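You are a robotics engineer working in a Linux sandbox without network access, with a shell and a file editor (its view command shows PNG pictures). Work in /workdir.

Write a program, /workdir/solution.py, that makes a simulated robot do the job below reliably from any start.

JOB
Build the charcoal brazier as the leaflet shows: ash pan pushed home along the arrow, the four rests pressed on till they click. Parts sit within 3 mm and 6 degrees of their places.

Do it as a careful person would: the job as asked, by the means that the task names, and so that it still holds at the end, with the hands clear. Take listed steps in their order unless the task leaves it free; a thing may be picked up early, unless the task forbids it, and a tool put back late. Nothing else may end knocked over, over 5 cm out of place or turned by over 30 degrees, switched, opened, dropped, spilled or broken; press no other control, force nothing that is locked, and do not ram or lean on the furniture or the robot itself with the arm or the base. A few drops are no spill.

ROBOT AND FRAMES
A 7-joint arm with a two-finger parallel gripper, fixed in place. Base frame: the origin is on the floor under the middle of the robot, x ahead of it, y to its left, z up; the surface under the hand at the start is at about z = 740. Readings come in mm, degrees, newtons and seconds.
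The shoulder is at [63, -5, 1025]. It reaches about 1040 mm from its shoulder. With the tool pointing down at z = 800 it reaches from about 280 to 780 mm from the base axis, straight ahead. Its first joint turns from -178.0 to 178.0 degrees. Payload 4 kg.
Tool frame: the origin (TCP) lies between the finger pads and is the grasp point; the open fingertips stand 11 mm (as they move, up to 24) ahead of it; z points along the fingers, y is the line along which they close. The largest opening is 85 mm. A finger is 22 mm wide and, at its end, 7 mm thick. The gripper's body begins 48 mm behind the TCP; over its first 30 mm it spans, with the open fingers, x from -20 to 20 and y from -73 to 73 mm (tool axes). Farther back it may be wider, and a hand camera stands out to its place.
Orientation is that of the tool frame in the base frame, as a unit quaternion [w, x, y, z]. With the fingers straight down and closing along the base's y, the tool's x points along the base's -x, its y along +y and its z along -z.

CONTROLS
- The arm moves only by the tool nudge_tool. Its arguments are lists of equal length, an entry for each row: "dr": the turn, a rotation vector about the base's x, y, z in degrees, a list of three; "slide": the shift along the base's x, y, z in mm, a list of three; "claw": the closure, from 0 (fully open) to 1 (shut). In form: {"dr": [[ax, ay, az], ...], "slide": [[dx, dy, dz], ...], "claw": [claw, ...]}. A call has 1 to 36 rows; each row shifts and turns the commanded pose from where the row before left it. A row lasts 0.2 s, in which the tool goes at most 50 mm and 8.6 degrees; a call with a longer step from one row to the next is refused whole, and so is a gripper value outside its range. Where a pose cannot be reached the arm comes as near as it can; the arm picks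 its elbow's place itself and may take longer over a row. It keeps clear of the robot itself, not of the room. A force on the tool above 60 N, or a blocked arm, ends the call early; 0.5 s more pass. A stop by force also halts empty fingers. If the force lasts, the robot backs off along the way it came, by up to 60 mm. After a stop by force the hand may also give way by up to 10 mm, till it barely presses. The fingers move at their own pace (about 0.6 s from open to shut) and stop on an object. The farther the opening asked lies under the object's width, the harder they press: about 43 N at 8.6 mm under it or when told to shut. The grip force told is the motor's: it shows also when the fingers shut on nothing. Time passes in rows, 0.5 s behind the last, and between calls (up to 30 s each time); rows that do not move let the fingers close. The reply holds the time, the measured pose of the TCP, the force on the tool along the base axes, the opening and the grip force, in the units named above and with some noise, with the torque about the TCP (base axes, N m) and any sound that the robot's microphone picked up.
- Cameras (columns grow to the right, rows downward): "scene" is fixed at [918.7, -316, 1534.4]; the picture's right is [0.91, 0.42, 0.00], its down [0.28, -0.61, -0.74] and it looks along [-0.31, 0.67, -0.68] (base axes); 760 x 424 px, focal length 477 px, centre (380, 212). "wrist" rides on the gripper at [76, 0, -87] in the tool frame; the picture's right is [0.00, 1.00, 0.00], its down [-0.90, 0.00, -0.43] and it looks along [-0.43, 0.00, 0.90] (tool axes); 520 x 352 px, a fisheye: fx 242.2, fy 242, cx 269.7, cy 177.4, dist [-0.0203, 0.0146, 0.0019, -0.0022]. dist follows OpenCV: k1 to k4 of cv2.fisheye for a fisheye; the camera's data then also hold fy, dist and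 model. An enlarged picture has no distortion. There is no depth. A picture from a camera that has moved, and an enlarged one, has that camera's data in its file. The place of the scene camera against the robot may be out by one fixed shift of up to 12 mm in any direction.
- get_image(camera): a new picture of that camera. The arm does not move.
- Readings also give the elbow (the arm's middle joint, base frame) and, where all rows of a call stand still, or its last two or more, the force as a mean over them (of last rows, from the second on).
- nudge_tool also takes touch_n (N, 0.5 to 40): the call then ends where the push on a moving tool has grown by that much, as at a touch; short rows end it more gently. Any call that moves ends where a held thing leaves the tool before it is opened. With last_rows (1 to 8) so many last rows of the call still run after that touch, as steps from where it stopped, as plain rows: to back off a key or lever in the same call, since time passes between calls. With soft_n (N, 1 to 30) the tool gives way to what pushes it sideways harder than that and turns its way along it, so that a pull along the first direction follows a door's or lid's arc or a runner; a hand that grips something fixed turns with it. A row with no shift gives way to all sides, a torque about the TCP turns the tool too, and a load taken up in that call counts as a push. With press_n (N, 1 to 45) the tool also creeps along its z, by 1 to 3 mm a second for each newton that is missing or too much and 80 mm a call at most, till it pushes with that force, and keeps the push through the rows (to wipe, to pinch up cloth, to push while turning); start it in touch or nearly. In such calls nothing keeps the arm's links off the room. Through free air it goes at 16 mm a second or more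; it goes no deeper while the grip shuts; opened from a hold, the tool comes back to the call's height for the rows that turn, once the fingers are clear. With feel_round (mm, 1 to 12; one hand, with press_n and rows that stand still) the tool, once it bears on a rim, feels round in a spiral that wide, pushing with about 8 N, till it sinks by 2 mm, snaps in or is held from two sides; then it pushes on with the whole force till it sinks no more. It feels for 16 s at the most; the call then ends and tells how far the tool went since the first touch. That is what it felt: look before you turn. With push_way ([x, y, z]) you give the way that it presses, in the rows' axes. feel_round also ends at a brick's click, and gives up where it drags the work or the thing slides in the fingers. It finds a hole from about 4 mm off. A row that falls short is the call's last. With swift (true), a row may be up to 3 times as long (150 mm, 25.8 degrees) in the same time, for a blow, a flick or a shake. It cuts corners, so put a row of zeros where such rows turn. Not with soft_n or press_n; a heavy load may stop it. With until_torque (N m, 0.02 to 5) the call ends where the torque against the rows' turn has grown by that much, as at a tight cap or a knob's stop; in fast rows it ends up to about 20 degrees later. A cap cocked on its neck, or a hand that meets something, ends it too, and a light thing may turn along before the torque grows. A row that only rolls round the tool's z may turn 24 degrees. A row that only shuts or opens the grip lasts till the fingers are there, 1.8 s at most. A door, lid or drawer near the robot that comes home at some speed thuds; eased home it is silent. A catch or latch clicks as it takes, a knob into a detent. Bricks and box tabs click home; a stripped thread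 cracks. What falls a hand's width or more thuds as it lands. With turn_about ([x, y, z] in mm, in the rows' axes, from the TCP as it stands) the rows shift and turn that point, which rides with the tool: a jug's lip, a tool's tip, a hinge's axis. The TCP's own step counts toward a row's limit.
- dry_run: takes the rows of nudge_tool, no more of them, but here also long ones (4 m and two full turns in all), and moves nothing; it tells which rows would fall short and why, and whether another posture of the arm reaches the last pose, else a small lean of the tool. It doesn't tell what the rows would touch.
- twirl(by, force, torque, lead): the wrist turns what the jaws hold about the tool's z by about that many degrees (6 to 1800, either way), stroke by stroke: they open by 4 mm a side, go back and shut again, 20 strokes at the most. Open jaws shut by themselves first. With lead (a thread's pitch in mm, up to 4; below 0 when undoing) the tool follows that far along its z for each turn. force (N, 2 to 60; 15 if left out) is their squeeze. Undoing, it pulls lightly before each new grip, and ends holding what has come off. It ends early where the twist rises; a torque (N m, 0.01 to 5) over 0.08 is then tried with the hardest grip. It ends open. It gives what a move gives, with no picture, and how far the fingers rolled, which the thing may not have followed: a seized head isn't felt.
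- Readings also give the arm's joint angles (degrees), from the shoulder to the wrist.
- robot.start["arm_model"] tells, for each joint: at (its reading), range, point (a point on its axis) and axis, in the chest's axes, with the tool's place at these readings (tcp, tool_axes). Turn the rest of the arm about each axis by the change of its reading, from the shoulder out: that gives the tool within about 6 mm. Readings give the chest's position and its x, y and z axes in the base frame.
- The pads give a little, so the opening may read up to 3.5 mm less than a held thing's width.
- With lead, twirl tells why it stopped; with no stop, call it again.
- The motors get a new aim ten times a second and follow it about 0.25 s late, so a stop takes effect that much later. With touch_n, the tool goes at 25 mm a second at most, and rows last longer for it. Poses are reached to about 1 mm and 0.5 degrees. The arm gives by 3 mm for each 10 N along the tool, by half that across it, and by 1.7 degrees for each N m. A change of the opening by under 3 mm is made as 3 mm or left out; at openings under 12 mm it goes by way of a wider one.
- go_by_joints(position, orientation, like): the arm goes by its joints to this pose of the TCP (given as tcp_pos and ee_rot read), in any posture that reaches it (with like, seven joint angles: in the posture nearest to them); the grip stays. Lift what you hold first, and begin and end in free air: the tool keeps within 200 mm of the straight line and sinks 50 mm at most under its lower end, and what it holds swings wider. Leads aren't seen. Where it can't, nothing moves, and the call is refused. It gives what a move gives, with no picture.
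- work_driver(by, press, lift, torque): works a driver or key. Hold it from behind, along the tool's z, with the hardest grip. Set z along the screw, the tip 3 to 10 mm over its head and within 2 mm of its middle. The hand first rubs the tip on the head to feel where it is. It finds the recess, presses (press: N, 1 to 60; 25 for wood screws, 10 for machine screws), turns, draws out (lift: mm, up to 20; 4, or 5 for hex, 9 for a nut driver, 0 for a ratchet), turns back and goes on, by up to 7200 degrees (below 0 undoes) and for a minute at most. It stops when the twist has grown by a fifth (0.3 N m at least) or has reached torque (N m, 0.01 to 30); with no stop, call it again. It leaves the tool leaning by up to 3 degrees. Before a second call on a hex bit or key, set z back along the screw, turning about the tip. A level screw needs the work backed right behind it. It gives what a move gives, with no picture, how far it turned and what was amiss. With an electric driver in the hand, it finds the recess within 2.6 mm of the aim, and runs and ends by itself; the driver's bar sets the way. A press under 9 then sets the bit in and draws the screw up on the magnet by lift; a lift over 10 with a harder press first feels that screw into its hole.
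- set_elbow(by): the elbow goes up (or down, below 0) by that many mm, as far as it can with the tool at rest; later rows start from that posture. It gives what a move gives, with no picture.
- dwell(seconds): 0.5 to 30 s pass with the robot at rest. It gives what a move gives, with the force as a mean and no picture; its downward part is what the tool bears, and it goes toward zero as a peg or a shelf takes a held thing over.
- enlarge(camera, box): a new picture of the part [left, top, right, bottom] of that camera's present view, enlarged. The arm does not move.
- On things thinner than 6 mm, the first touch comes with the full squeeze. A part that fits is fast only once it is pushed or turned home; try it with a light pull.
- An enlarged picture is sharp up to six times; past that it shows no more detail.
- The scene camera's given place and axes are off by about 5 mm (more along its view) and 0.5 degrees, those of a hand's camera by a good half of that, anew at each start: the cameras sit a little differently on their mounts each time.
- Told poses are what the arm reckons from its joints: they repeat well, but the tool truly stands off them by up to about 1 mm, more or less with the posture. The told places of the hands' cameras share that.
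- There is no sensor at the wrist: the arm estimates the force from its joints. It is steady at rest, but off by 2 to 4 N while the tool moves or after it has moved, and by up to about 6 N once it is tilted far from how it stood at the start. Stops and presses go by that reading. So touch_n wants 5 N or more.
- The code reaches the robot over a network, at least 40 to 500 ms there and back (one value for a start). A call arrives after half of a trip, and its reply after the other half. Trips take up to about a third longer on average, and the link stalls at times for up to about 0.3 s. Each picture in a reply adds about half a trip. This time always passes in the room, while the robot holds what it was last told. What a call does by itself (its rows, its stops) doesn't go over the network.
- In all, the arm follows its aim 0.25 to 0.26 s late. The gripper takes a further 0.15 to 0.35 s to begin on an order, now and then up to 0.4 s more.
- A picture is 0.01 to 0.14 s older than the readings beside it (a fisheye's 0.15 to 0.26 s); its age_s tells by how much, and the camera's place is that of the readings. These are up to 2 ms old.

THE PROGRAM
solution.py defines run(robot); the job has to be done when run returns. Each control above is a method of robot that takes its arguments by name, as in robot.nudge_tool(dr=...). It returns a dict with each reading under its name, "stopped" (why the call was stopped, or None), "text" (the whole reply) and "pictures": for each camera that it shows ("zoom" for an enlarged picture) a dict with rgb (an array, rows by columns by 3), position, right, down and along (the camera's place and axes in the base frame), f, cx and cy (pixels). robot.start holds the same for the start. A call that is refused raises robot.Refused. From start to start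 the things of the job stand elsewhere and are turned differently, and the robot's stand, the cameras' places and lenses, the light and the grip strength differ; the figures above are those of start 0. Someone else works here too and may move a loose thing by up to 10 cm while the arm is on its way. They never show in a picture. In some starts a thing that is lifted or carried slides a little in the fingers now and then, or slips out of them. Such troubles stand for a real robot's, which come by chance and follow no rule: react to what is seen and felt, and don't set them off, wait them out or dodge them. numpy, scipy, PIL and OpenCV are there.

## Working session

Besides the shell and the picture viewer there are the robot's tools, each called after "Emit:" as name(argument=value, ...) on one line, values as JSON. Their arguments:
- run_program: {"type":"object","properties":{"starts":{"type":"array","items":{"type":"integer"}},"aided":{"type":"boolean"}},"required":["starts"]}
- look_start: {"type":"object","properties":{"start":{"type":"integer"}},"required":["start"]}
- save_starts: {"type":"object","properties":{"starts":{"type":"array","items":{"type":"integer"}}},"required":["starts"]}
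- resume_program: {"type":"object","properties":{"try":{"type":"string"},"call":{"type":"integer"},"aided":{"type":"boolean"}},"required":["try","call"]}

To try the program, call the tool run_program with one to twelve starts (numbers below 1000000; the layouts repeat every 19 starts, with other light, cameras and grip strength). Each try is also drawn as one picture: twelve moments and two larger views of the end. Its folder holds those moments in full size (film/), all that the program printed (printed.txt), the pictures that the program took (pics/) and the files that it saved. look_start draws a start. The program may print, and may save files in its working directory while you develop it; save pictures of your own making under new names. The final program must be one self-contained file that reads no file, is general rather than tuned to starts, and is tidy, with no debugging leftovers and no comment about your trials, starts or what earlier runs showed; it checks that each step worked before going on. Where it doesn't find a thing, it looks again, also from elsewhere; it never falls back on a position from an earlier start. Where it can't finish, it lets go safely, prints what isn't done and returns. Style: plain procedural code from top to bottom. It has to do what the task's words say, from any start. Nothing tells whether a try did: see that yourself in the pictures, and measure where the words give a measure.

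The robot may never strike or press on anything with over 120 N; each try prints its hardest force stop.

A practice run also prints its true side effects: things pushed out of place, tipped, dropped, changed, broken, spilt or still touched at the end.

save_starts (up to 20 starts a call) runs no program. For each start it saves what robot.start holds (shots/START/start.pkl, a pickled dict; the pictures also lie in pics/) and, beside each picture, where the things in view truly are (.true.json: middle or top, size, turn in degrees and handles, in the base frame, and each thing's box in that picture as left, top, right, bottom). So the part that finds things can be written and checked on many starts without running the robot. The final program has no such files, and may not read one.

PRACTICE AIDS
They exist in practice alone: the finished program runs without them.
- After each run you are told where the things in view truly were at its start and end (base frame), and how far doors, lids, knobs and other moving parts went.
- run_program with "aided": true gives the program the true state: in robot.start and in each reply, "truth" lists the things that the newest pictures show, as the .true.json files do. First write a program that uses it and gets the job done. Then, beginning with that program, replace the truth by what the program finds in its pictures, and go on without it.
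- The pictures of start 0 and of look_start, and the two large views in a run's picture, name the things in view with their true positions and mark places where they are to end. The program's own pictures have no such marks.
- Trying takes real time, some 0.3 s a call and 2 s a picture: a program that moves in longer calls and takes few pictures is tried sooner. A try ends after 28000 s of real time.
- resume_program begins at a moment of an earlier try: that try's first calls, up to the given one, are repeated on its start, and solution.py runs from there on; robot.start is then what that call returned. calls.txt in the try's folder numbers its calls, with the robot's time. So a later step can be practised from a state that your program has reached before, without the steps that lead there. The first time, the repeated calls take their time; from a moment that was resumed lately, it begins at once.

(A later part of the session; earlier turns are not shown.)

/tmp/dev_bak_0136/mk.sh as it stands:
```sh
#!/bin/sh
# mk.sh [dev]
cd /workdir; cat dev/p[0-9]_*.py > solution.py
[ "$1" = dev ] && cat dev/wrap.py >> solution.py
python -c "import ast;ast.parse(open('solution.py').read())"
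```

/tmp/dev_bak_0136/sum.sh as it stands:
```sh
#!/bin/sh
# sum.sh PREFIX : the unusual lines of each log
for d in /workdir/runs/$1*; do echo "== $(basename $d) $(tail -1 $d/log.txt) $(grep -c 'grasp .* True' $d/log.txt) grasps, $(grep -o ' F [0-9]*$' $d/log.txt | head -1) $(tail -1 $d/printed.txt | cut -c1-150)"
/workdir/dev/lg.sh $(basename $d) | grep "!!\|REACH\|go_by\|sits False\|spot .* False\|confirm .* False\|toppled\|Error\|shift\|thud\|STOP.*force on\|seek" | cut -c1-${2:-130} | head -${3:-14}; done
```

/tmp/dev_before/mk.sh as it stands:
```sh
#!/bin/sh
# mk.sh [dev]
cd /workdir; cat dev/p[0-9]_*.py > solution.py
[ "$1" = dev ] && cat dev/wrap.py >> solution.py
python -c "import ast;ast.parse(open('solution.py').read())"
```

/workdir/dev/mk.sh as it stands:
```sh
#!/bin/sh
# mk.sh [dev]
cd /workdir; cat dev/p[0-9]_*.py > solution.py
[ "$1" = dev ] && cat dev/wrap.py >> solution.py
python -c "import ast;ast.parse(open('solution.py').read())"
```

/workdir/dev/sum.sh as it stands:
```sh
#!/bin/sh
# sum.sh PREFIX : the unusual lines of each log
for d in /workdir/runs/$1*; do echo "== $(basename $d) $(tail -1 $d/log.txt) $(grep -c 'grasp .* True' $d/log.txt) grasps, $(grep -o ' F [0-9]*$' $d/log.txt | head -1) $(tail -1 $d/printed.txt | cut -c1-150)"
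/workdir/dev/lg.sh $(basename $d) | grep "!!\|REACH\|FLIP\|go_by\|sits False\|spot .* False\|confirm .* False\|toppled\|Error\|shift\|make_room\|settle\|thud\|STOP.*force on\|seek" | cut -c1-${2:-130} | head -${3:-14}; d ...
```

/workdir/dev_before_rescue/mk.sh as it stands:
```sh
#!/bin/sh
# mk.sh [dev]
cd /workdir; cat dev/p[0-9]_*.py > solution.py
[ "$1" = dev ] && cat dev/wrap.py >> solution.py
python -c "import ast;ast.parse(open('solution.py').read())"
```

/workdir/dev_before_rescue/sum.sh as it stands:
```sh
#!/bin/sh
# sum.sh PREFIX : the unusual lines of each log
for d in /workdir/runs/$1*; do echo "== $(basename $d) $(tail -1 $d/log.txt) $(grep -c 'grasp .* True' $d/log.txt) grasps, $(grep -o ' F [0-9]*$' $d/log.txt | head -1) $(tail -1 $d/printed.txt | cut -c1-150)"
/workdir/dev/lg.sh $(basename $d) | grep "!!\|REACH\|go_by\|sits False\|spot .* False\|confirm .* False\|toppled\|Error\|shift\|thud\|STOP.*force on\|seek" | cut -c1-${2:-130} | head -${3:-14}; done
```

```bash
cd /workdir && wc -l dev/p*.py && dev/mk.sh dev && python -c "import ast;ast.parse(open('solution.py').read())" && wc -l solution.py && tail -30 solution.py
```

```text
   37 dev/p0_head.py
  210 dev/p1_geom.py
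  307 dev/p2_parts.py
  313 dev/p3_vision.py
  222 dev/p4_motion.py
  295 dev/p5_look.py
  295 dev/p6_plan.py
  472 dev/p7_job.py
 2151 total
2253 solution.py
    k = S.held.kind; m = SHAPES[k]; mid = (m.low + m.high) / 2; T = S.tool @ S.first
    ts = [a for a in TRUTH["t"] if a["name"].split()[-1] == k.split()[-1]]
    if not ts: return ""
    a = min(ts, key=lambda a: np.linalg.norm(np.subtract(a["centre"], put(T, mid))))
    return "TRUEoff %s" % ((a["centre"] - put(T, mid)) @ S.tool[:3, :3])
def gauge(view=None):
    try: _gauge(view)
    finally: S.held and P("  gauge", sh(), "moved", six(S.grip @ inv(S.first)), terr(S.held.kind, S.tool @ S.grip), true_grip())
_grasp = grasp
def grasp(t, g):
    S.first = inv(g.pose); return _grasp(t, g)
_close_on = close_on
def close_on(t, g):
    S.first = inv(g.pose)
    try: _close_on(t, g)
    finally: t.kind in FACES and t.state == "astray" and P("  close_on gap", S.gap, "tool tilt %.0f" % (180 - tilt_of(S.tool)), "at", g.pose[:3, 3])
_trace("find_pin", lambda r, site: "%s off %s" % (sh(), (r @ S.grip - S.frame.pose @ site)[:2, 3]))
_trace("feel", lambda r, *a, **k: "short %.1f" % r)
_trace("sits", lambda r, part, site: "%s %s off %s | %s" % (r, sh(), six(inv(S.frame.pose @ site) @ S.lastfit), terr(part.kind, S.lastfit)))
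for _n in ("seek", "recover", "push_home", "line_up", "set_down", "put_in_rack"): _trace(_n, before=lambda *a: "#%d" % S.robot.n)
for _n in ("move", "calibrate", "plan_elsewhere", "plan_frame", "plan_rerack"): _trace(_n)
_run = run
def run(robot):
    S.reply = robot.start
    try:
        _run(Spy(robot))
    except Exception:
        traceback.print_exc(); traceback.print_exc(file=LOG)
    finally:
        P("END"); pickle.dump(SHOTS, open("shots.pkl", "wb"))
```

Emit:
run_program(starts=[124,125,126,127,128,129,130,131])

```text
start 124: the program ran to its end; ended at 740 s after 438 calls; force stops 0; side effects: none; picture: runs/063_start124/film.png
truly, at the start (base frame, mm): brazier frame middle [404.0, 259.0, 803.0], turned -144.0 degrees; brazier front middle [200.0, 384.0, 793.0], turned -45.0 degrees; brazier wall middle [229.0, 412.0, 793.0], turned -45.0 degrees; brazier wall middle [259.0, 443.0, 793.0], turned -45.0 degrees; brazier wall middle [288.0, 472.0, 793.0], turned -45.0 degrees; ash pan middle [632.0, 339.0, 757.0], turned -97.0 degrees; fire bowl middle [477.0, 549.0, 775.0], turned -156.0 degrees; fire grate middle [553.0, 41.0, 756.0], turned -43.0 degrees; round griddle middle [788.0, 104.0, 760.0], turned 3.0 degrees; griddle rest middle [193.0, 574.0, 755.0], turned 50.0 degrees; griddle rest middle [323.0, 704.0, 755.0], turned -150.0 degrees; griddle rest middle [87.0, 497.0, 755.0], turned -174.0 degrees; griddle rest middle [601.0, 165.0, 755.0], turned -167.0 degrees
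truly, at the end (base frame, mm): brazier frame middle [490.0, 216.0, 803.0], turned -146.0 degrees; brazier front middle [448.0, 278.0, 803.0], turned -146.0 degrees; brazier wall middle [428.0, 175.0, 803.0], turned -56.0 degrees; ash pan middle [476.0, 239.0, 775.0], turned -146.0 degrees; fire bowl middle [490.0, 216.0, 836.0], turned -146.0 degrees; round griddle middle [489.0, 216.0, 894.0], turned 34.0 degrees; griddle rest middle [594.0, 195.0, 868.0], turned 47.0 degrees; griddle rest middle [386.0, 237.0, 868.0], turned -146.0 degrees; griddle rest middle [511.0, 320.0, 868.0], turned -177.0 degrees; griddle rest middle [469.0, 112.0, 868.0], turned -162.0 degrees
The brazier is built.

start 125: the program ran to its end; ended at 886 s after 507 calls; force stops 0; side effects: none; picture: runs/063_start125/film.png
truly, at the start (base frame, mm): brazier frame middle [600.0, 202.0, 803.0], turned 133.0 degrees; brazier front middle [342.0, 243.0, 793.0], turned -45.0 degrees; brazier wall middle [370.0, 271.0, 793.0], turned -45.0 degrees; brazier wall middle [401.0, 302.0, 793.0], turned -45.0 degrees; brazier wall middle [429.0, 330.0, 793.0], turned -45.0 degrees; ash pan middle [655.0, -10.0, 757.0], turned -41.0 degrees; fire bowl middle [555.0, 479.0, 775.0], turned -139.0 degrees; fire grate middle [815.0, 155.0, 756.0], turned -54.0 degrees; round griddle middle [939.0, -65.0, 760.0], turned 92.0 degrees; griddle rest middle [299.0, 380.0, 755.0], turned 149.0 degrees; griddle rest middle [234.0, 326.0, 755.0], turned 144.0 degrees; griddle rest middle [445.0, 167.0, 755.0], turned 72.0 degrees; griddle rest middle [758.0, -188.0, 755.0], turned 39.0 degrees
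truly, at the end (base frame, mm): brazier frame middle [603.0, 128.0, 803.0], turned 177.0 degrees; brazier wall middle [599.0, 52.0, 803.0], turned -3.0 degrees; brazier wall middle [678.0, 124.0, 803.0], turned -93.0 degrees; ash pan middle [604.0, 154.0, 775.0], turned 177.0 degrees; fire bowl middle [603.0, 127.0, 836.0], turned 177.0 degrees; round griddle middle [603.0, 127.0, 894.0], turned 177.0 degrees; griddle rest middle [524.0, 56.0, 868.0], turned 146.0 degrees; griddle rest middle [674.0, 49.0, 868.0], turned 141.0 degrees; griddle rest middle [681.0, 199.0, 868.0], turned 68.0 degrees; griddle rest middle [531.0, 206.0, 867.0], turned 32.0 degrees
Trying again: the front has left the fingers
Trying again: the griddle has left the fingers
The brazier is built.

start 126: the program ran to its end; ended at 1011 s after 568 calls; force stops 0; side effects: none; picture: runs/063_start126/film.png
truly, at the start (base frame, mm): brazier frame middle [431.0, 574.0, 803.0], turned 108.0 degrees; brazier front middle [94.0, 490.0, 793.0], turned -45.0 degrees; brazier wall middle [122.0, 518.0, 793.0], turned -45.0 degrees; brazier wall middle [153.0, 549.0, 793.0], turned -45.0 degrees; brazier wall middle [181.0, 578.0, 793.0], turned -45.0 degrees; ash pan middle [354.0, 271.0, 757.0], turned 138.0 degrees; fire bowl middle [359.0, 862.0, 775.0], turned 52.0 degrees; fire grate middle [538.0, 373.0, 756.0], turned -163.0 degrees; round griddle middle [737.0, 169.0, 760.0], turned -54.0 degrees; griddle rest middle [155.0, 675.0, 755.0], turned -79.0 degrees; griddle rest middle [246.0, 386.0, 755.0], turned -151.0 degrees; griddle rest middle [66.0, 702.0, 755.0], turned 31.0 degrees; griddle rest middle [546.0, 235.0, 755.0], turned -51.0 degrees
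truly, at the end (base frame, mm): brazier frame middle [355.0, 485.0, 803.0], turned 82.0 degrees; brazier front middle [429.0, 475.0, 803.0], turned -98.0 degrees; brazier wall middle [345.0, 410.0, 803.0], turned 172.0 degrees; ash pan middle [382.0, 482.0, 775.0], turned 83.0 degrees; fire bowl middle [357.0, 485.0, 836.0], turned -98.0 degrees; round griddle middle [356.0, 484.0, 894.0], turned 82.0 degrees; griddle rest middle [419.0, 400.0, 868.0], turned -87.0 degrees; griddle rest middle [291.0, 569.0, 868.0], turned -160.0 degrees; griddle rest middle [440.0, 549.0, 868.0], turned 24.0 degrees; griddle rest middle [271.0, 421.0, 868.0], turned -28.0 degrees
Trying again: the grate has left the fingers
Trying again: the grate has left the fingers
Trying again: the rest has left the fingers
The brazier is built.

start 127: the program ran to its end; ended at 684 s after 429 calls; force stops 0; side effects: none; picture: runs/063_start127/film.png
truly, at the start (base frame, mm): brazier frame middle [530.0, 91.0, 803.0], turned -70.0 degrees; brazier front middle [263.0, 280.0, 793.0], turned -90.0 degrees; brazier wall middle [303.0, 280.0, 793.0], turned -90.0 degrees; brazier wall middle [347.0, 280.0, 793.0], turned -90.0 degrees; brazier wall middle [387.0, 280.0, 793.0], turned -90.0 degrees; ash pan middle [304.0, 63.0, 757.0], turned -41.0 degrees; fire bowl middle [623.0, 385.0, 775.0], turned -40.0 degrees; fire grate middle [310.0, -108.0, 756.0], turned 113.0 degrees; round griddle middle [490.0, -334.0, 760.0], turned 18.0 degrees; griddle rest middle [260.0, 430.0, 755.0], turned -31.0 degrees; griddle rest middle [414.0, 496.0, 755.0], turned 19.0 degrees; griddle rest middle [465.0, 528.0, 755.0], turned 65.0 degrees; griddle rest middle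 [471.0, -111.0, 755.0], turned 174.0 degrees; charcoal brazier leaflet middle [789.0, -148.0, 873.0], turned -86.0 degrees
truly, at the end (base frame, mm): brazier frame middle [530.0, 91.0, 803.0], turned -70.0 degrees; brazier front middle [460.0, 66.0, 803.0], turned -70.0 degrees; brazier wall middle [557.0, 22.0, 803.0], turned -160.0 degrees; ash pan middle [505.0, 82.0, 775.0], turned -70.0 degrees; fire bowl middle [530.0, 91.0, 836.0], turned -70.0 degrees; fire grate middle [530.0, 91.0, 820.0], turned 111.0 degrees; round griddle middle [531.0, 92.0, 894.0], turned 110.0 degrees; griddle rest middle [486.0, -5.0, 868.0], turned -42.0 degrees; griddle rest middle [434.0, 135.0, 868.0], turned 3.0 degrees; griddle rest middle [574.0, 188.0, 867.0], turned 53.0 degrees; griddle rest middle [627.0, 47.0, 868.0], turned 157.0 degrees; charcoal brazier leaflet middle [789.0, -148.0, 873.0], turned -86.0 degrees
The brazier is built.

start 128: the program ran to its end; ended at 782 s after 463 calls; force stops 0; side effects: none; picture: runs/063_start128/film.png
truly, at the start (base frame, mm): brazier frame middle [340.0, 335.0, 803.0], turned -133.0 degrees; brazier front middle [165.0, 419.0, 793.0], turned -45.0 degrees; brazier wall middle [193.0, 448.0, 793.0], turned -45.0 degrees; brazier wall middle [224.0, 479.0, 793.0], turned -45.0 degrees; brazier wall middle [252.0, 507.0, 793.0], turned -45.0 degrees; ash pan middle [453.0, 166.0, 757.0], turned 51.0 degrees; fire bowl middle [568.0, 606.0, 775.0], turned 113.0 degrees; fire grate middle [575.0, 331.0, 756.0], turned -157.0 degrees; round griddle middle [699.0, 125.0, 760.0], turned 44.0 degrees; griddle rest middle [153.0, 597.0, 755.0], turned -54.0 degrees; griddle rest middle [376.0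, 662.0, 755.0], turned -57.0 degrees; griddle rest middle [134.0, 777.0, 755.0], turned 47.0 degrees; griddle rest middle [574.0, -17.0, 755.0], turned -94.0 degrees
truly, at the end (base frame, mm): brazier frame middle [457.0, 366.0, 803.0], turned -163.0 degrees; brazier wall middle [385.0, 343.0, 803.0], turned -73.0 degrees; ash pan middle [448.0, 391.0, 775.0], turned -163.0 degrees; fire bowl middle [457.0, 366.0, 836.0], turned -163.0 degrees; round griddle middle [458.0, 367.0, 894.0], turned -163.0 degrees; griddle rest middle [407.0, 272.0, 868.0], turned -66.0 degrees; griddle rest middle [506.0, 460.0, 868.0], turned -70.0 degrees; griddle rest middle [363.0, 415.0, 868.0], turned 31.0 degrees; griddle rest middle [551.0, 317.0, 868.0], turned -106.0 degrees; charcoal brazier leaflet middle [876.0, 359.0, 873.0], turned -40.0 degrees
The brazier is built.

start 129: the program ran to its end; ended at 629 s after 425 calls; force stops 0; side effects: none; picture: runs/063_start129/film.png
truly, at the start (base frame, mm): brazier frame middle [436.0, 544.0, 803.0], turned -35.0 degrees; brazier front middle [129.0, 526.0, 793.0], turned -45.0 degrees; brazier wall middle [158.0, 554.0, 793.0], turned -45.0 degrees; brazier wall middle [188.0, 585.0, 793.0], turned -45.0 degrees; brazier wall middle [217.0, 613.0, 793.0], turned -45.0 degrees; ash pan middle [292.0, 362.0, 757.0], turned -159.0 degrees; fire bowl middle [349.0, 770.0, 775.0], turned 129.0 degrees; fire grate middle [594.0, 130.0, 756.0], turned -12.0 degrees; round griddle middle [621.0, 377.0, 760.0], turned -47.0 degrees; griddle rest middle [48.0, 617.0, 755.0], turned -169.0 degrees; griddle rest middle [267.0, 518.0, 755.0], turned 93.0 degrees; griddle rest middle [130.0,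 750.0, 755.0], turned -50.0 degrees; griddle rest middle [423.0, 283.0, 755.0], turned -161.0 degrees
truly, at the end (base frame, mm): brazier frame middle [440.0, 495.0, 803.0], turned -66.0 degrees; brazier front middle [371.0, 465.0, 803.0], turned -66.0 degrees; brazier wall middle [409.0, 564.0, 803.0], turned -156.0 degrees; ash pan middle [415.0, 485.0, 775.0], turned -66.0 degrees; fire bowl middle [439.0, 494.0, 836.0], turned 114.0 degrees; round griddle middle [440.0, 495.0, 894.0], turned -66.0 degrees; griddle rest middle [478.0, 594.0, 868.0], turned 160.0 degrees; griddle rest middle [402.0, 396.0, 868.0], turned 57.0 degrees; griddle rest middle [341.0, 533.0, 868.0], turned -60.0 degrees; griddle rest middle [539.0, 457.0, 868.0], turned -173.0 degrees
The brazier is built.

start 130: the program ran to its end; ended at 774 s after 438 calls; force stops 0; side effects: none; picture: runs/063_start130/film.png
truly, at the start (base frame, mm): brazier frame middle [568.0, 409.0, 803.0], turned -46.0 degrees; brazier front middle [200.0, 384.0, 793.0], turned -45.0 degrees; brazier wall middle [229.0, 412.0, 793.0], turned -45.0 degrees; brazier wall middle [259.0, 443.0, 793.0], turned -45.0 degrees; brazier wall middle [288.0, 472.0, 793.0], turned -45.0 degrees; ash pan middle [463.0, 228.0, 757.0], turned 5.0 degrees; fire bowl middle [462.0, 653.0, 775.0], turned 75.0 degrees; fire grate middle [719.0, 241.0, 756.0], turned 57.0 degrees; round griddle middle [825.0, 84.0, 760.0], turned 144.0 degrees; griddle rest middle [50.0, 569.0, 755.0], turned 141.0 degrees; griddle rest middle [387.0, 509.0, 755.0], turned 88.0 degrees; griddle rest middle [155.0, 704.0, 755.0], turned -62.0 degrees; griddle rest middle [630.0, -59.0, 755.0], turned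 4.0 degrees
truly, at the end (base frame, mm): brazier frame middle [534.0, 406.0, 803.0], turned -22.0 degrees; brazier front middle [506.0, 336.0, 803.0], turned 158.0 degrees; brazier wall middle [464.0, 434.0, 803.0], turned -112.0 degrees; ash pan middle [524.0, 381.0, 775.0], turned -22.0 degrees; fire bowl middle [533.0, 405.0, 836.0], turned 158.0 degrees; fire grate middle [534.0, 406.0, 820.0], turned -22.0 degrees; round griddle middle [533.0, 405.0, 894.0], turned 158.0 degrees; griddle rest middle [575.0, 308.0, 868.0], turned 121.0 degrees; griddle rest middle [632.0, 447.0, 868.0], turned 97.0 degrees; griddle rest middle [493.0, 504.0, 868.0], turned -53.0 degrees; griddle rest middle [436.0, 365.0, 868.0], turned 14.0 degrees
Trying again: the rest has left the fingers
The brazier is built.

start 131: the program ran to its end; ended at 964 s after 559 calls; force stops 0; side effects: none; picture: runs/063_start131/film.png
truly, at the start (base frame, mm): brazier frame middle [589.0, 366.0, 803.0], turned 60.0 degrees; brazier front middle [271.0, 313.0, 793.0], turned -45.0 degrees; brazier wall middle [299.0, 342.0, 793.0], turned -45.0 degrees; brazier wall middle [330.0, 373.0, 793.0], turned -45.0 degrees; brazier wall middle [358.0, 401.0, 793.0], turned -45.0 degrees; ash pan middle [477.0, 163.0, 757.0], turned -92.0 degrees; fire bowl middle [447.0, 620.0, 775.0], turned 157.0 degrees; fire grate middle [678.0, 208.0, 756.0], turned -29.0 degrees; round griddle middle [795.0, 10.0, 760.0], turned -127.0 degrees; griddle rest middle [433.0, 311.0, 755.0], turned -61.0 degrees; griddle rest middle [387.0, 453.0, 755.0], turned 130.0 degrees; griddle rest middle [194.0, 502.0, 755.0], turned 83.0 degrees; griddle rest middle [545.0,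 50.0, 755.0], turned -80.0 degrees
truly, at the end (base frame, mm): brazier frame middle [532.0, 383.0, 803.0], turned 20.0 degrees; brazier front middle [557.0, 312.0, 803.0], turned -160.0 degrees; ash pan middle [539.0, 357.0, 775.0], turned 20.0 degrees; fire bowl middle [532.0, 382.0, 836.0], turned -160.0 degrees; round griddle middle [532.0, 382.0, 894.0], turned -161.0 degrees; griddle rest middle [628.0, 338.0, 868.0], turned -71.0 degrees; griddle rest middle [486.0, 287.0, 868.0], turned 118.0 degrees; griddle rest middle [577.0, 479.0, 868.0], turned 71.0 degrees; griddle rest middle [436.0, 428.0, 868.0], turned -23.0 degrees
Trying again: the grate has left the fingers
Trying again: the rest has left the fingers
The brazier is built.
```

```bash
cd /workdir && export OMP_NUM_THREADS=1 && dev/sum.sh 063 150 20 2>&1 | head -120; cat dev/t_sits.py; cat dev/t_grate.py
```

```text
== 063_start124   739 END 14 grasps,  F 28 The brazier is built.
 69 shift #27 frame slide 100mm 0deg blockers ['rest']
 69 make_room #27 ['rest']
 119 shift #49 frame slide 100mm 0deg blockers []
 145 seek #63
 237 #120 go_by_joints [-27.9, 23.1, -42.5, 80.3, 15.9, 82.6, 73.6] -> [0.3, 17.8, 0.9, 81.5, -0.4, 80.6, 89.1] None
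 454 spot grate False pic50 [0.0] -
 454 seek #252
 464 confirm rest False pic52 [0.48] -
 553 confirm rest False pic64 [0.44] -
 598 confirm rest False pic69 [0.51] -
 642 confirm rest False pic74 [0.52] -
== 063_start125   886 END 16 grasps,  F 20 The brazier is built.
 66 shift #27 frame slide 75mm 45deg blockers ['pan']
 66 make_room #27 ['pan']
 118 shift #49 frame slide 75mm 45deg blockers []
 147 seek #65
 283 !! move #155 the front has left the fingers
 314 #170 REACH [106.5, 9.0, 25.8, 130.4, 36.0, 43.3, -174.6] , approached as far as the arm can: row 9 (row 9: the arm would meet the robot's body; s
 323 settle front racked pic36 0.71 at [343.2 243.2 793.] -
 769 !! move #443 the griddle has left the fingers
 807 settle griddle loose pic94 0.83 at [879.5 -91.6 759.6] -
== 063_start126  1011 END 18 grasps,  F 32 The brazier is built.
 66 shift #27 frame slide 125mm 45deg blockers ['grate']
 66 make_room #27 ['grate']
 112 #42 rows 7 tcp [538.1 372.3 920.7] F [-2.2 -0.8 1.4] gap 0.0 touch None STOP 7: the held thing left the tool; the commande thud
 115 !! move #42 the grate has left the fingers
 151 settle grate loose pic17 0.86 at [538.2 371.1 756.] -
 176 shift #67 frame slide 125mm 60deg blockers []
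 208 shift #76 frame slide 25mm 30deg blockers ['rest']
 208 make_room #76 ['rest']
 250 shift #98 frame slide 25mm 30deg blockers []
 273 seek #111
 519 shift #265 bowl slide 100mm 0deg blockers []
 546 seek #279
 616 !! move #326 the grate has left the fingers
 654 settle grate loose pic73 0.84 at [539.2 372.9 756.] -
 783 !! install #423 the rest has left the fingers
 813 settle rest loose pic94 [0.0, 0.0, 0.84] at [541.4 237.3 753.8] -
 874 confirm rest False pic101 [0.45] -
 874 confirm rest False pic101 [0.48] -
 916 confirm rest False pic106 [0.47] -
== 063_start127   683 END 13 grasps,  F 20 The brazier is built.
 103 #53 go_by_joints [-35.4, 20.3, -27.6, 80.6, 9.2, 81.3, 91.1] -> [-12.9, 17.9, 5.0, 81.5, -1.7, 80.7, 101.3] None
 230 shift #137 pan carry 0mm 45deg blockers []
 271 spot pan False pic34 [0.3, 0.04] -
 271 seek #164
 280 #170 go_by_joints [-31.3, 23.0, -40.0, 79.6, 14.5, 83.0, 74.5] -> [-3.4, 18.2, 2.1, 80.9, -0.5, 81.3, 88.8] None
 398 #243 go_by_joints [38.1, 21.9, 50.9, 82.7, -17.0, 83.2, 42.4] -> [7.6, 18.0, 5.3, 81.3, -1.8, 80.9, 27.4] None
== 063_start128   781 END 14 grasps,  F 0 The brazier is built.
 2 #2 go_by_joints [134.8, -35.2, 101.0, 82.7, 34.4, 89.8, 109.6] -> [-1.1, 17.9, -3.2, 81.5, 1.2, 80.5, 139.3] None
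 74 shift #29 frame slide 125mm 30deg blockers ['grate']
 74 make_room #29 ['grate']
 107 spot grate False pic10 [0.08] -
 107 seek #37
 117 shift #44 frame slide 125mm 30deg blockers ['grate']
 117 make_room #44 ['grate']
 172 shift #68 frame slide 125mm 30deg blockers []
 203 seek #85
== 063_start129   629 END 14 grasps,  F 28 The brazier is built.
 65 shift #27 frame slide 50mm 30deg blockers ['griddle']
 65 make_room #27 ['griddle']
 124 shift #49 frame slide 50mm 30deg blockers []
 147 seek #63
== 063_start130   774 END 14 grasps,  F 33 The brazier is built.
 11 #3 go_by_joints [150.6, -20.5, 144.0, 82.1, 12.1, 81.5, -148.9] -> [0.2, 17.7, 3.1, 81.7, -0.9, 80.4, -138.9] None
 87 shift #30 frame slide 25mm 30deg blockers []
 112 seek #43
 566 !! move #321 the rest has left the fingers
 599 settle rest loose pic69 [0.0, 0.0, 0.82] at [50.4 569.1 753.8] -
 669 confirm rest False pic76 [0.38] -
== 063_start131   963 END 18 grasps,  F 24 The brazier is built.
 66 shift #27 frame slide 50mm 45deg blockers ['rest', 'rest']
 66 make_room #27 ['rest', 'rest']
 118 shift #49 frame slide 50mm 45deg blockers ['rest']
 118 make_room #49 ['rest']
 164 shift #73 frame slide 50mm 45deg blockers []
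 191 seek #88
 496 !! move #283 the grate has left the fingers
 536 settle grate loose pic61 0.9 at [677.1 209.5 756.] -
 609 confirm rest False pic70 [0.54] -
 624 confirm rest False pic72 [0.54] -
 686 !! move #391 the rest has left the fingers
 700 spot toppled rest True pic82 [0.45, 0.43, 0.03] -
 715 settle toppled rest loose pic85 [0.0, 0.0, 0.73] at [541. 10.4 753.] -
 728 confirm toppled rest True pic86 [0.74] -
 728 find_fallen toppled rest loose -
 728 shift #414 toppled rest carry 17mm 116deg blockers []
 743 spot toppled rest True pic87 [0.11, 0.13, 0.76] -
 749 grasp toppled rest True gap 26.0 lean 36 j1-az 20 j2.. [55 32 98 -67 72 -45] F 22
 752 #427 FLIP [-2.4, 51.8, 33.1, 97.5, -64.2, 74.2, -48.0] [71.9, 65.2, 54.8, 128.6, -42.3, -7.9, -43.3]
 762 #431 FLIP [73.8, 62.7, 58.8, 129.0, -41.6, -5.0, -41.2] [83.1, 55.2, 78.9, 127.6, -34.8, 9.8, -35.3]
import re,glob,sys,numpy as np
np.set_printoptions(precision=2,suppress=True,linewidth=200)
D={}
for d in sorted(sum([glob.glob('/workdir/runs/%s_*'%r) for r in sys.argv[1:]],[])):
    k=None
    for l in open(d+'/log.txt'):
        if 'install ====' in l: k=l.split()[3]
        m=re.search(r'sits (\w+) .*off \[([^]]*)\]',l)
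        if m: D.setdefault(k,[]).append([float(x) for x in m.group(2).split()]+[m.group(1)=='True'])
for k,v in D.items():
    v=np.array(v); d=np.linalg.norm(v[:,:3]*(1,1,.5),axis=1)
    print(k,len(v),'mean',v[:,:3].mean(0),'sd',v[:,:3].std(0),'top',np.sort(d)[-5:],'ang',np.sort(np.linalg.norm(v[:,3:6],axis=1))[-3:],'false',int((v[:,6]==0).sum()))
exec(open('/workdir/dev/lib.py').read())
import re
for d in sorted(sum([glob.glob('/workdir/runs/%s_*'%r) for r in sys.argv[1:]],[])):
    Z=pickle.load(open(d+'/shots.pkl','rb')); L=open(d+'/log.txt').read(); out=[]
    idx=[i for i in map(int,re.findall(r'confirm frame True pic(\d+)',L)) if Z[i]['held'] in('rest','griddle')]
    for i in idx[:1]+idx[-2:]:
        v=state(Z[i]); confirm(S.frame,v); g=[t for t in S.things if t.kind=='grate'][0]
        T,sh=fit(SHAPES['grate'],g.pose,[v],(2,2,0.3,.3,.3,2),blinds=blinds(g)); D=inv(g.pose)@T; out.append('%s %.2f'%(D[:2,3].round(1),sh))
    print(d[-8:],*out,sep='  ')
```

```bash
cd /workdir && cat dev/p0_head.py dev/p1_geom.py
```

```text
"""Builds the charcoal brazier in the order of its leaflet.

The hand camera finds the parts by their edges and colours. Each part is looked at before it is
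gripped, measured again in the fingers, lowered into its place with a force guard, and checked there.
Lengths are in mm and angles in degrees. A part's origin lies under its middle; the frame's arrow
points along its +y.
"""
from functools import lru_cache
from itertools import product
from types import SimpleNamespace

import cv2
import numpy as np
from scipy.spatial import ConvexHull
from scipy.spatial.transform import Rotation

TABLE = 740.0
SHOULDER = np.array([60.0, 0.0, 1025.0])
WRIST = 309.5       # from the TCP back to the wrist joint
UPPER_ARM, FOREARM = 421.0, 314.0
REACH = 715.0       # from the shoulder to the wrist joint
ROW_TIME = 0.2
GRID = 3.0          # cell of the top views that are searched for parts
WHOLE_TABLE = (520, 170), (740, 980)    # middle and half size of the area that is searched

S = SimpleNamespace()   # what is known about the robot and the things on the table


class Thing(SimpleNamespace):
    """A thing on the table. No two are the same, even if they look it."""
    __eq__, __ne__, __hash__ = object.__eq__, object.__ne__, object.__hash__


class Trouble(Exception):
    """A step has not gone as planned."""


# ---------------------------------------------------------------- poses (4 x 4 matrices, mm and degrees)

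def unit(v):
    v = np.asarray(v, float)
    return v / (np.linalg.norm(v, axis=-1, keepdims=True) + 1e-12)


def pose(p=(0, 0, 0), turn=(0, 0, 0)):
    T = np.eye(4)
    T[:3, :3] = Rotation.from_rotvec(np.asarray(turn, float), degrees=True).as_matrix()
    T[:3, 3] = p
    return T


def flat(x, y, z, yaw=0.0):
    return pose((x, y, z), (0, 0, yaw))


def from_axes(p, x, y, z):
    T = np.eye(4)
    T[:3] = np.column_stack([x, y, z, p])
    return T


def inv(T):
    return np.linalg.inv(T)


def put(T, p):
    """Where points given in the axes of a pose, or of each of many poses, lie."""
    return np.asarray(p, float) @ np.swapaxes(T[..., :3, :3], -1, -2) + (T[:3, 3] if T.ndim == 2 else T[:, None, :3, 3])


def shifted(T, d):
    T = T.copy()
    T[:3, 3] += d
    return T


def raised(T, height):
    return shifted(T, (0, 0, height))


def turn_of(T):
    return Rotation.from_matrix(T[:3, :3]).as_rotvec(degrees=True)


def yaw_of(T):
    return np.degrees(np.arctan2(T[1, 0] - T[0, 1], T[0, 0] + T[1, 1]))


def tilt_of(T):
    return np.degrees(np.arccos(np.clip(T[2, 2], -1, 1)))


def apart(A, B):
    """Distance and angle between two poses."""
    D = inv(A) @ B
    return np.linalg.norm(D[:3, 3]), np.linalg.norm(turn_of(D))


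def wrap(a, period=360.0):
    return (a + period / 2) % period - period / 2


def heading(a):
    return np.array([np.cos(np.radians(a)), np.sin(np.radians(a)), 0.0])


def bearing(v):
    return np.degrees(np.arctan2(v[..., 1], v[..., 0]))


def ramp(v, zero, one):
    return np.clip((v - zero) / (one - zero), 0, 1)


# ---------------------------------------------------------------- shapes: edges to match, colours, convex solids

def box(xs, ys, zs):
    return np.array([(x, y, z) for x in xs for y in ys for z in zs], float)


def rect(xs, ys, z):
    return np.array([(xs[0], ys[0], z), (xs[1], ys[0], z), (xs[1], ys[1], z), (xs[0], ys[1], z)], float)


def square(half, z):
    return rect((-half, half), (-half, half), z)


def circle(centre, r, axis=2, n=16):
    a = np.arange(n) * 2 * np.pi / n
    return np.asarray(centre, float) + r * np.roll(np.c_[np.cos(a), np.sin(a), 0 * a], axis + 1, 1)


def along(a, b, step):
    """Points spread evenly between a and b."""
    a, b = np.asarray(a, float), np.asarray(b, float)
    n = max(1, int(np.linalg.norm(b - a) / step + 0.4))
    return a + (b - a) * (np.arange(n)[:, None] + 0.5) / n


def around(corners, step):
    return np.vstack([along(a, b, step) for a, b in zip(corners, np.roll(corners, -1, 0))])


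def shape():
    none = np.zeros((0, 3))
    return SimpleNamespace(points=none, ways=none, radii=np.zeros(0), paints=[], solids=[], hulls=[], skin=none)


def add_edge(m, points, ways, radius=0.0):
    m.points = np.vstack([m.points, points])
    m.ways = np.vstack([m.ways, np.broadcast_to(unit(ways), points.shape)])
    m.radii = np.r_[m.radii, np.broadcast_to(radius, len(points))]


def add_line(m, corners, step=4.0):
    for a, b in zip(corners, corners[1:]):
        add_edge(m, along(a, b, step), np.subtract(b, a))


def add_loop(m, corners, step=4.0):
    add_line(m, [*corners, corners[0]], step)


def add_ring(m, centre, r, axis=2, n=16):
    points = circle(centre, r, axis, n)
    add_edge(m, points, np.cross(np.eye(3)[axis], points - centre))


def add_skin(m, points):
    m.skin = np.vstack([m.skin, points])
    m.low, m.high = m.skin.min(0), m.skin.max(0)
    m.bounds, m.middle = box(*zip(m.low, m.high)), (m.low + m.high) / 2


def add_solid(m, *corners):
    """Adds the corners' hull as planes, and points along its edges as the shape's skin."""
    corners = np.vstack(corners).astype(float)
    hull = ConvexHull(corners)
    m.solids.append(np.unique(hull.equations.round(4), axis=0))
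    m.hulls.append(corners)
    skin = [corners]
    for face, (ends, others) in enumerate(zip(hull.simplices, hull.neighbors)):
        for k, other in enumerate(others):
            a, b = corners[np.delete(ends, k)]
            if other > face and np.linalg.norm(a - b) > 12 and hull.equations[face, :3] @ hull.equations[other, :3] < 0.99:
                skin.append(along(a, b, 10))
    add_skin(m, np.vstack(skin))


def add_rod(m, a, b, r, step=2.0):
    for side in (-r, r):
        add_edge(m, along(a, b, step), np.subtract(b, a), side)
    axis = int(np.argmax(abs(np.subtract(b, a))))
    add_solid(m, circle(a, r, axis, 8), circle(b, r, axis, 8))


def add_slab(m, xs, ys, zs, step=4.0):
    for z in zs:
        add_loop(m, rect(xs, ys, z), step)
    add_solid(m, box(xs, ys, zs))


def add_paint(m, what, weight, points):
    """Marks points that show a colour (or, for a number, an edge at that angle); a weight below 0 means they don't."""
    m.paints.append((what, weight, np.asarray(points, float)))


def add_shape(m, part, T, edges=True):
    if edges:
        add_edge(m, put(T, part.points), part.ways @ T[:3, :3].T, part.radii)
    m.solids += [planes @ inv(T) for planes in part.solids]
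    m.hulls += [put(T, corners) for corners in part.hulls]
    add_skin(m, put(T, part.skin))


def cover(points, eye, solids):
    """How far along its way to the eye each point last comes out of a solid, from 0 (it meets none) to 1."""
    last = np.zeros(len(points))
    for planes in solids:
        a = points @ planes[:, :3].T + planes[:, 3] + 0.25
        b = planes[:, :3] @ eye + planes[:, 3] + 0.25
        t = a / np.where(abs(a - b) < 1e-9, 1e-9, a - b)
        enter = np.where(a > 0, t, 0).max(1)
        leave = np.where(b > 0, t, 1).min(1)
        last = np.maximum(last, leave * ((enter < leave) & ~((a > 0) & (b > 0)).any(1)))
    return last


def hidden(points, eye, m, T):
    """Which points have a shape at a pose between them and the eye."""
    return cover(put(inv(T), points), put(inv(T), eye), m.solids) > 0


def touching(a, poses, b, B, margin):
    """Whether shape a, at any of the poses, comes within about margin of shape b at pose B."""
    def inside(m, D, other):
        points = put(D, m.skin)
        points = points[((points > other.low - margin) & (points < other.high + margin)).all(1)]
        return len(points) and any(((points @ planes[:, :3].T + planes[:, 3]).max(1) < margin).any() for planes in other.solids)

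    poses = inv(B) @ np.asarray(poses)
    corners = put(poses, a.bounds)
    near = ((corners.min(1) < b.high + margin) & (corners.max(1) > b.low - margin)).all(1)
    return any(inside(a, D, b) or inside(b, inv(D), a) for D in poses[near])
```

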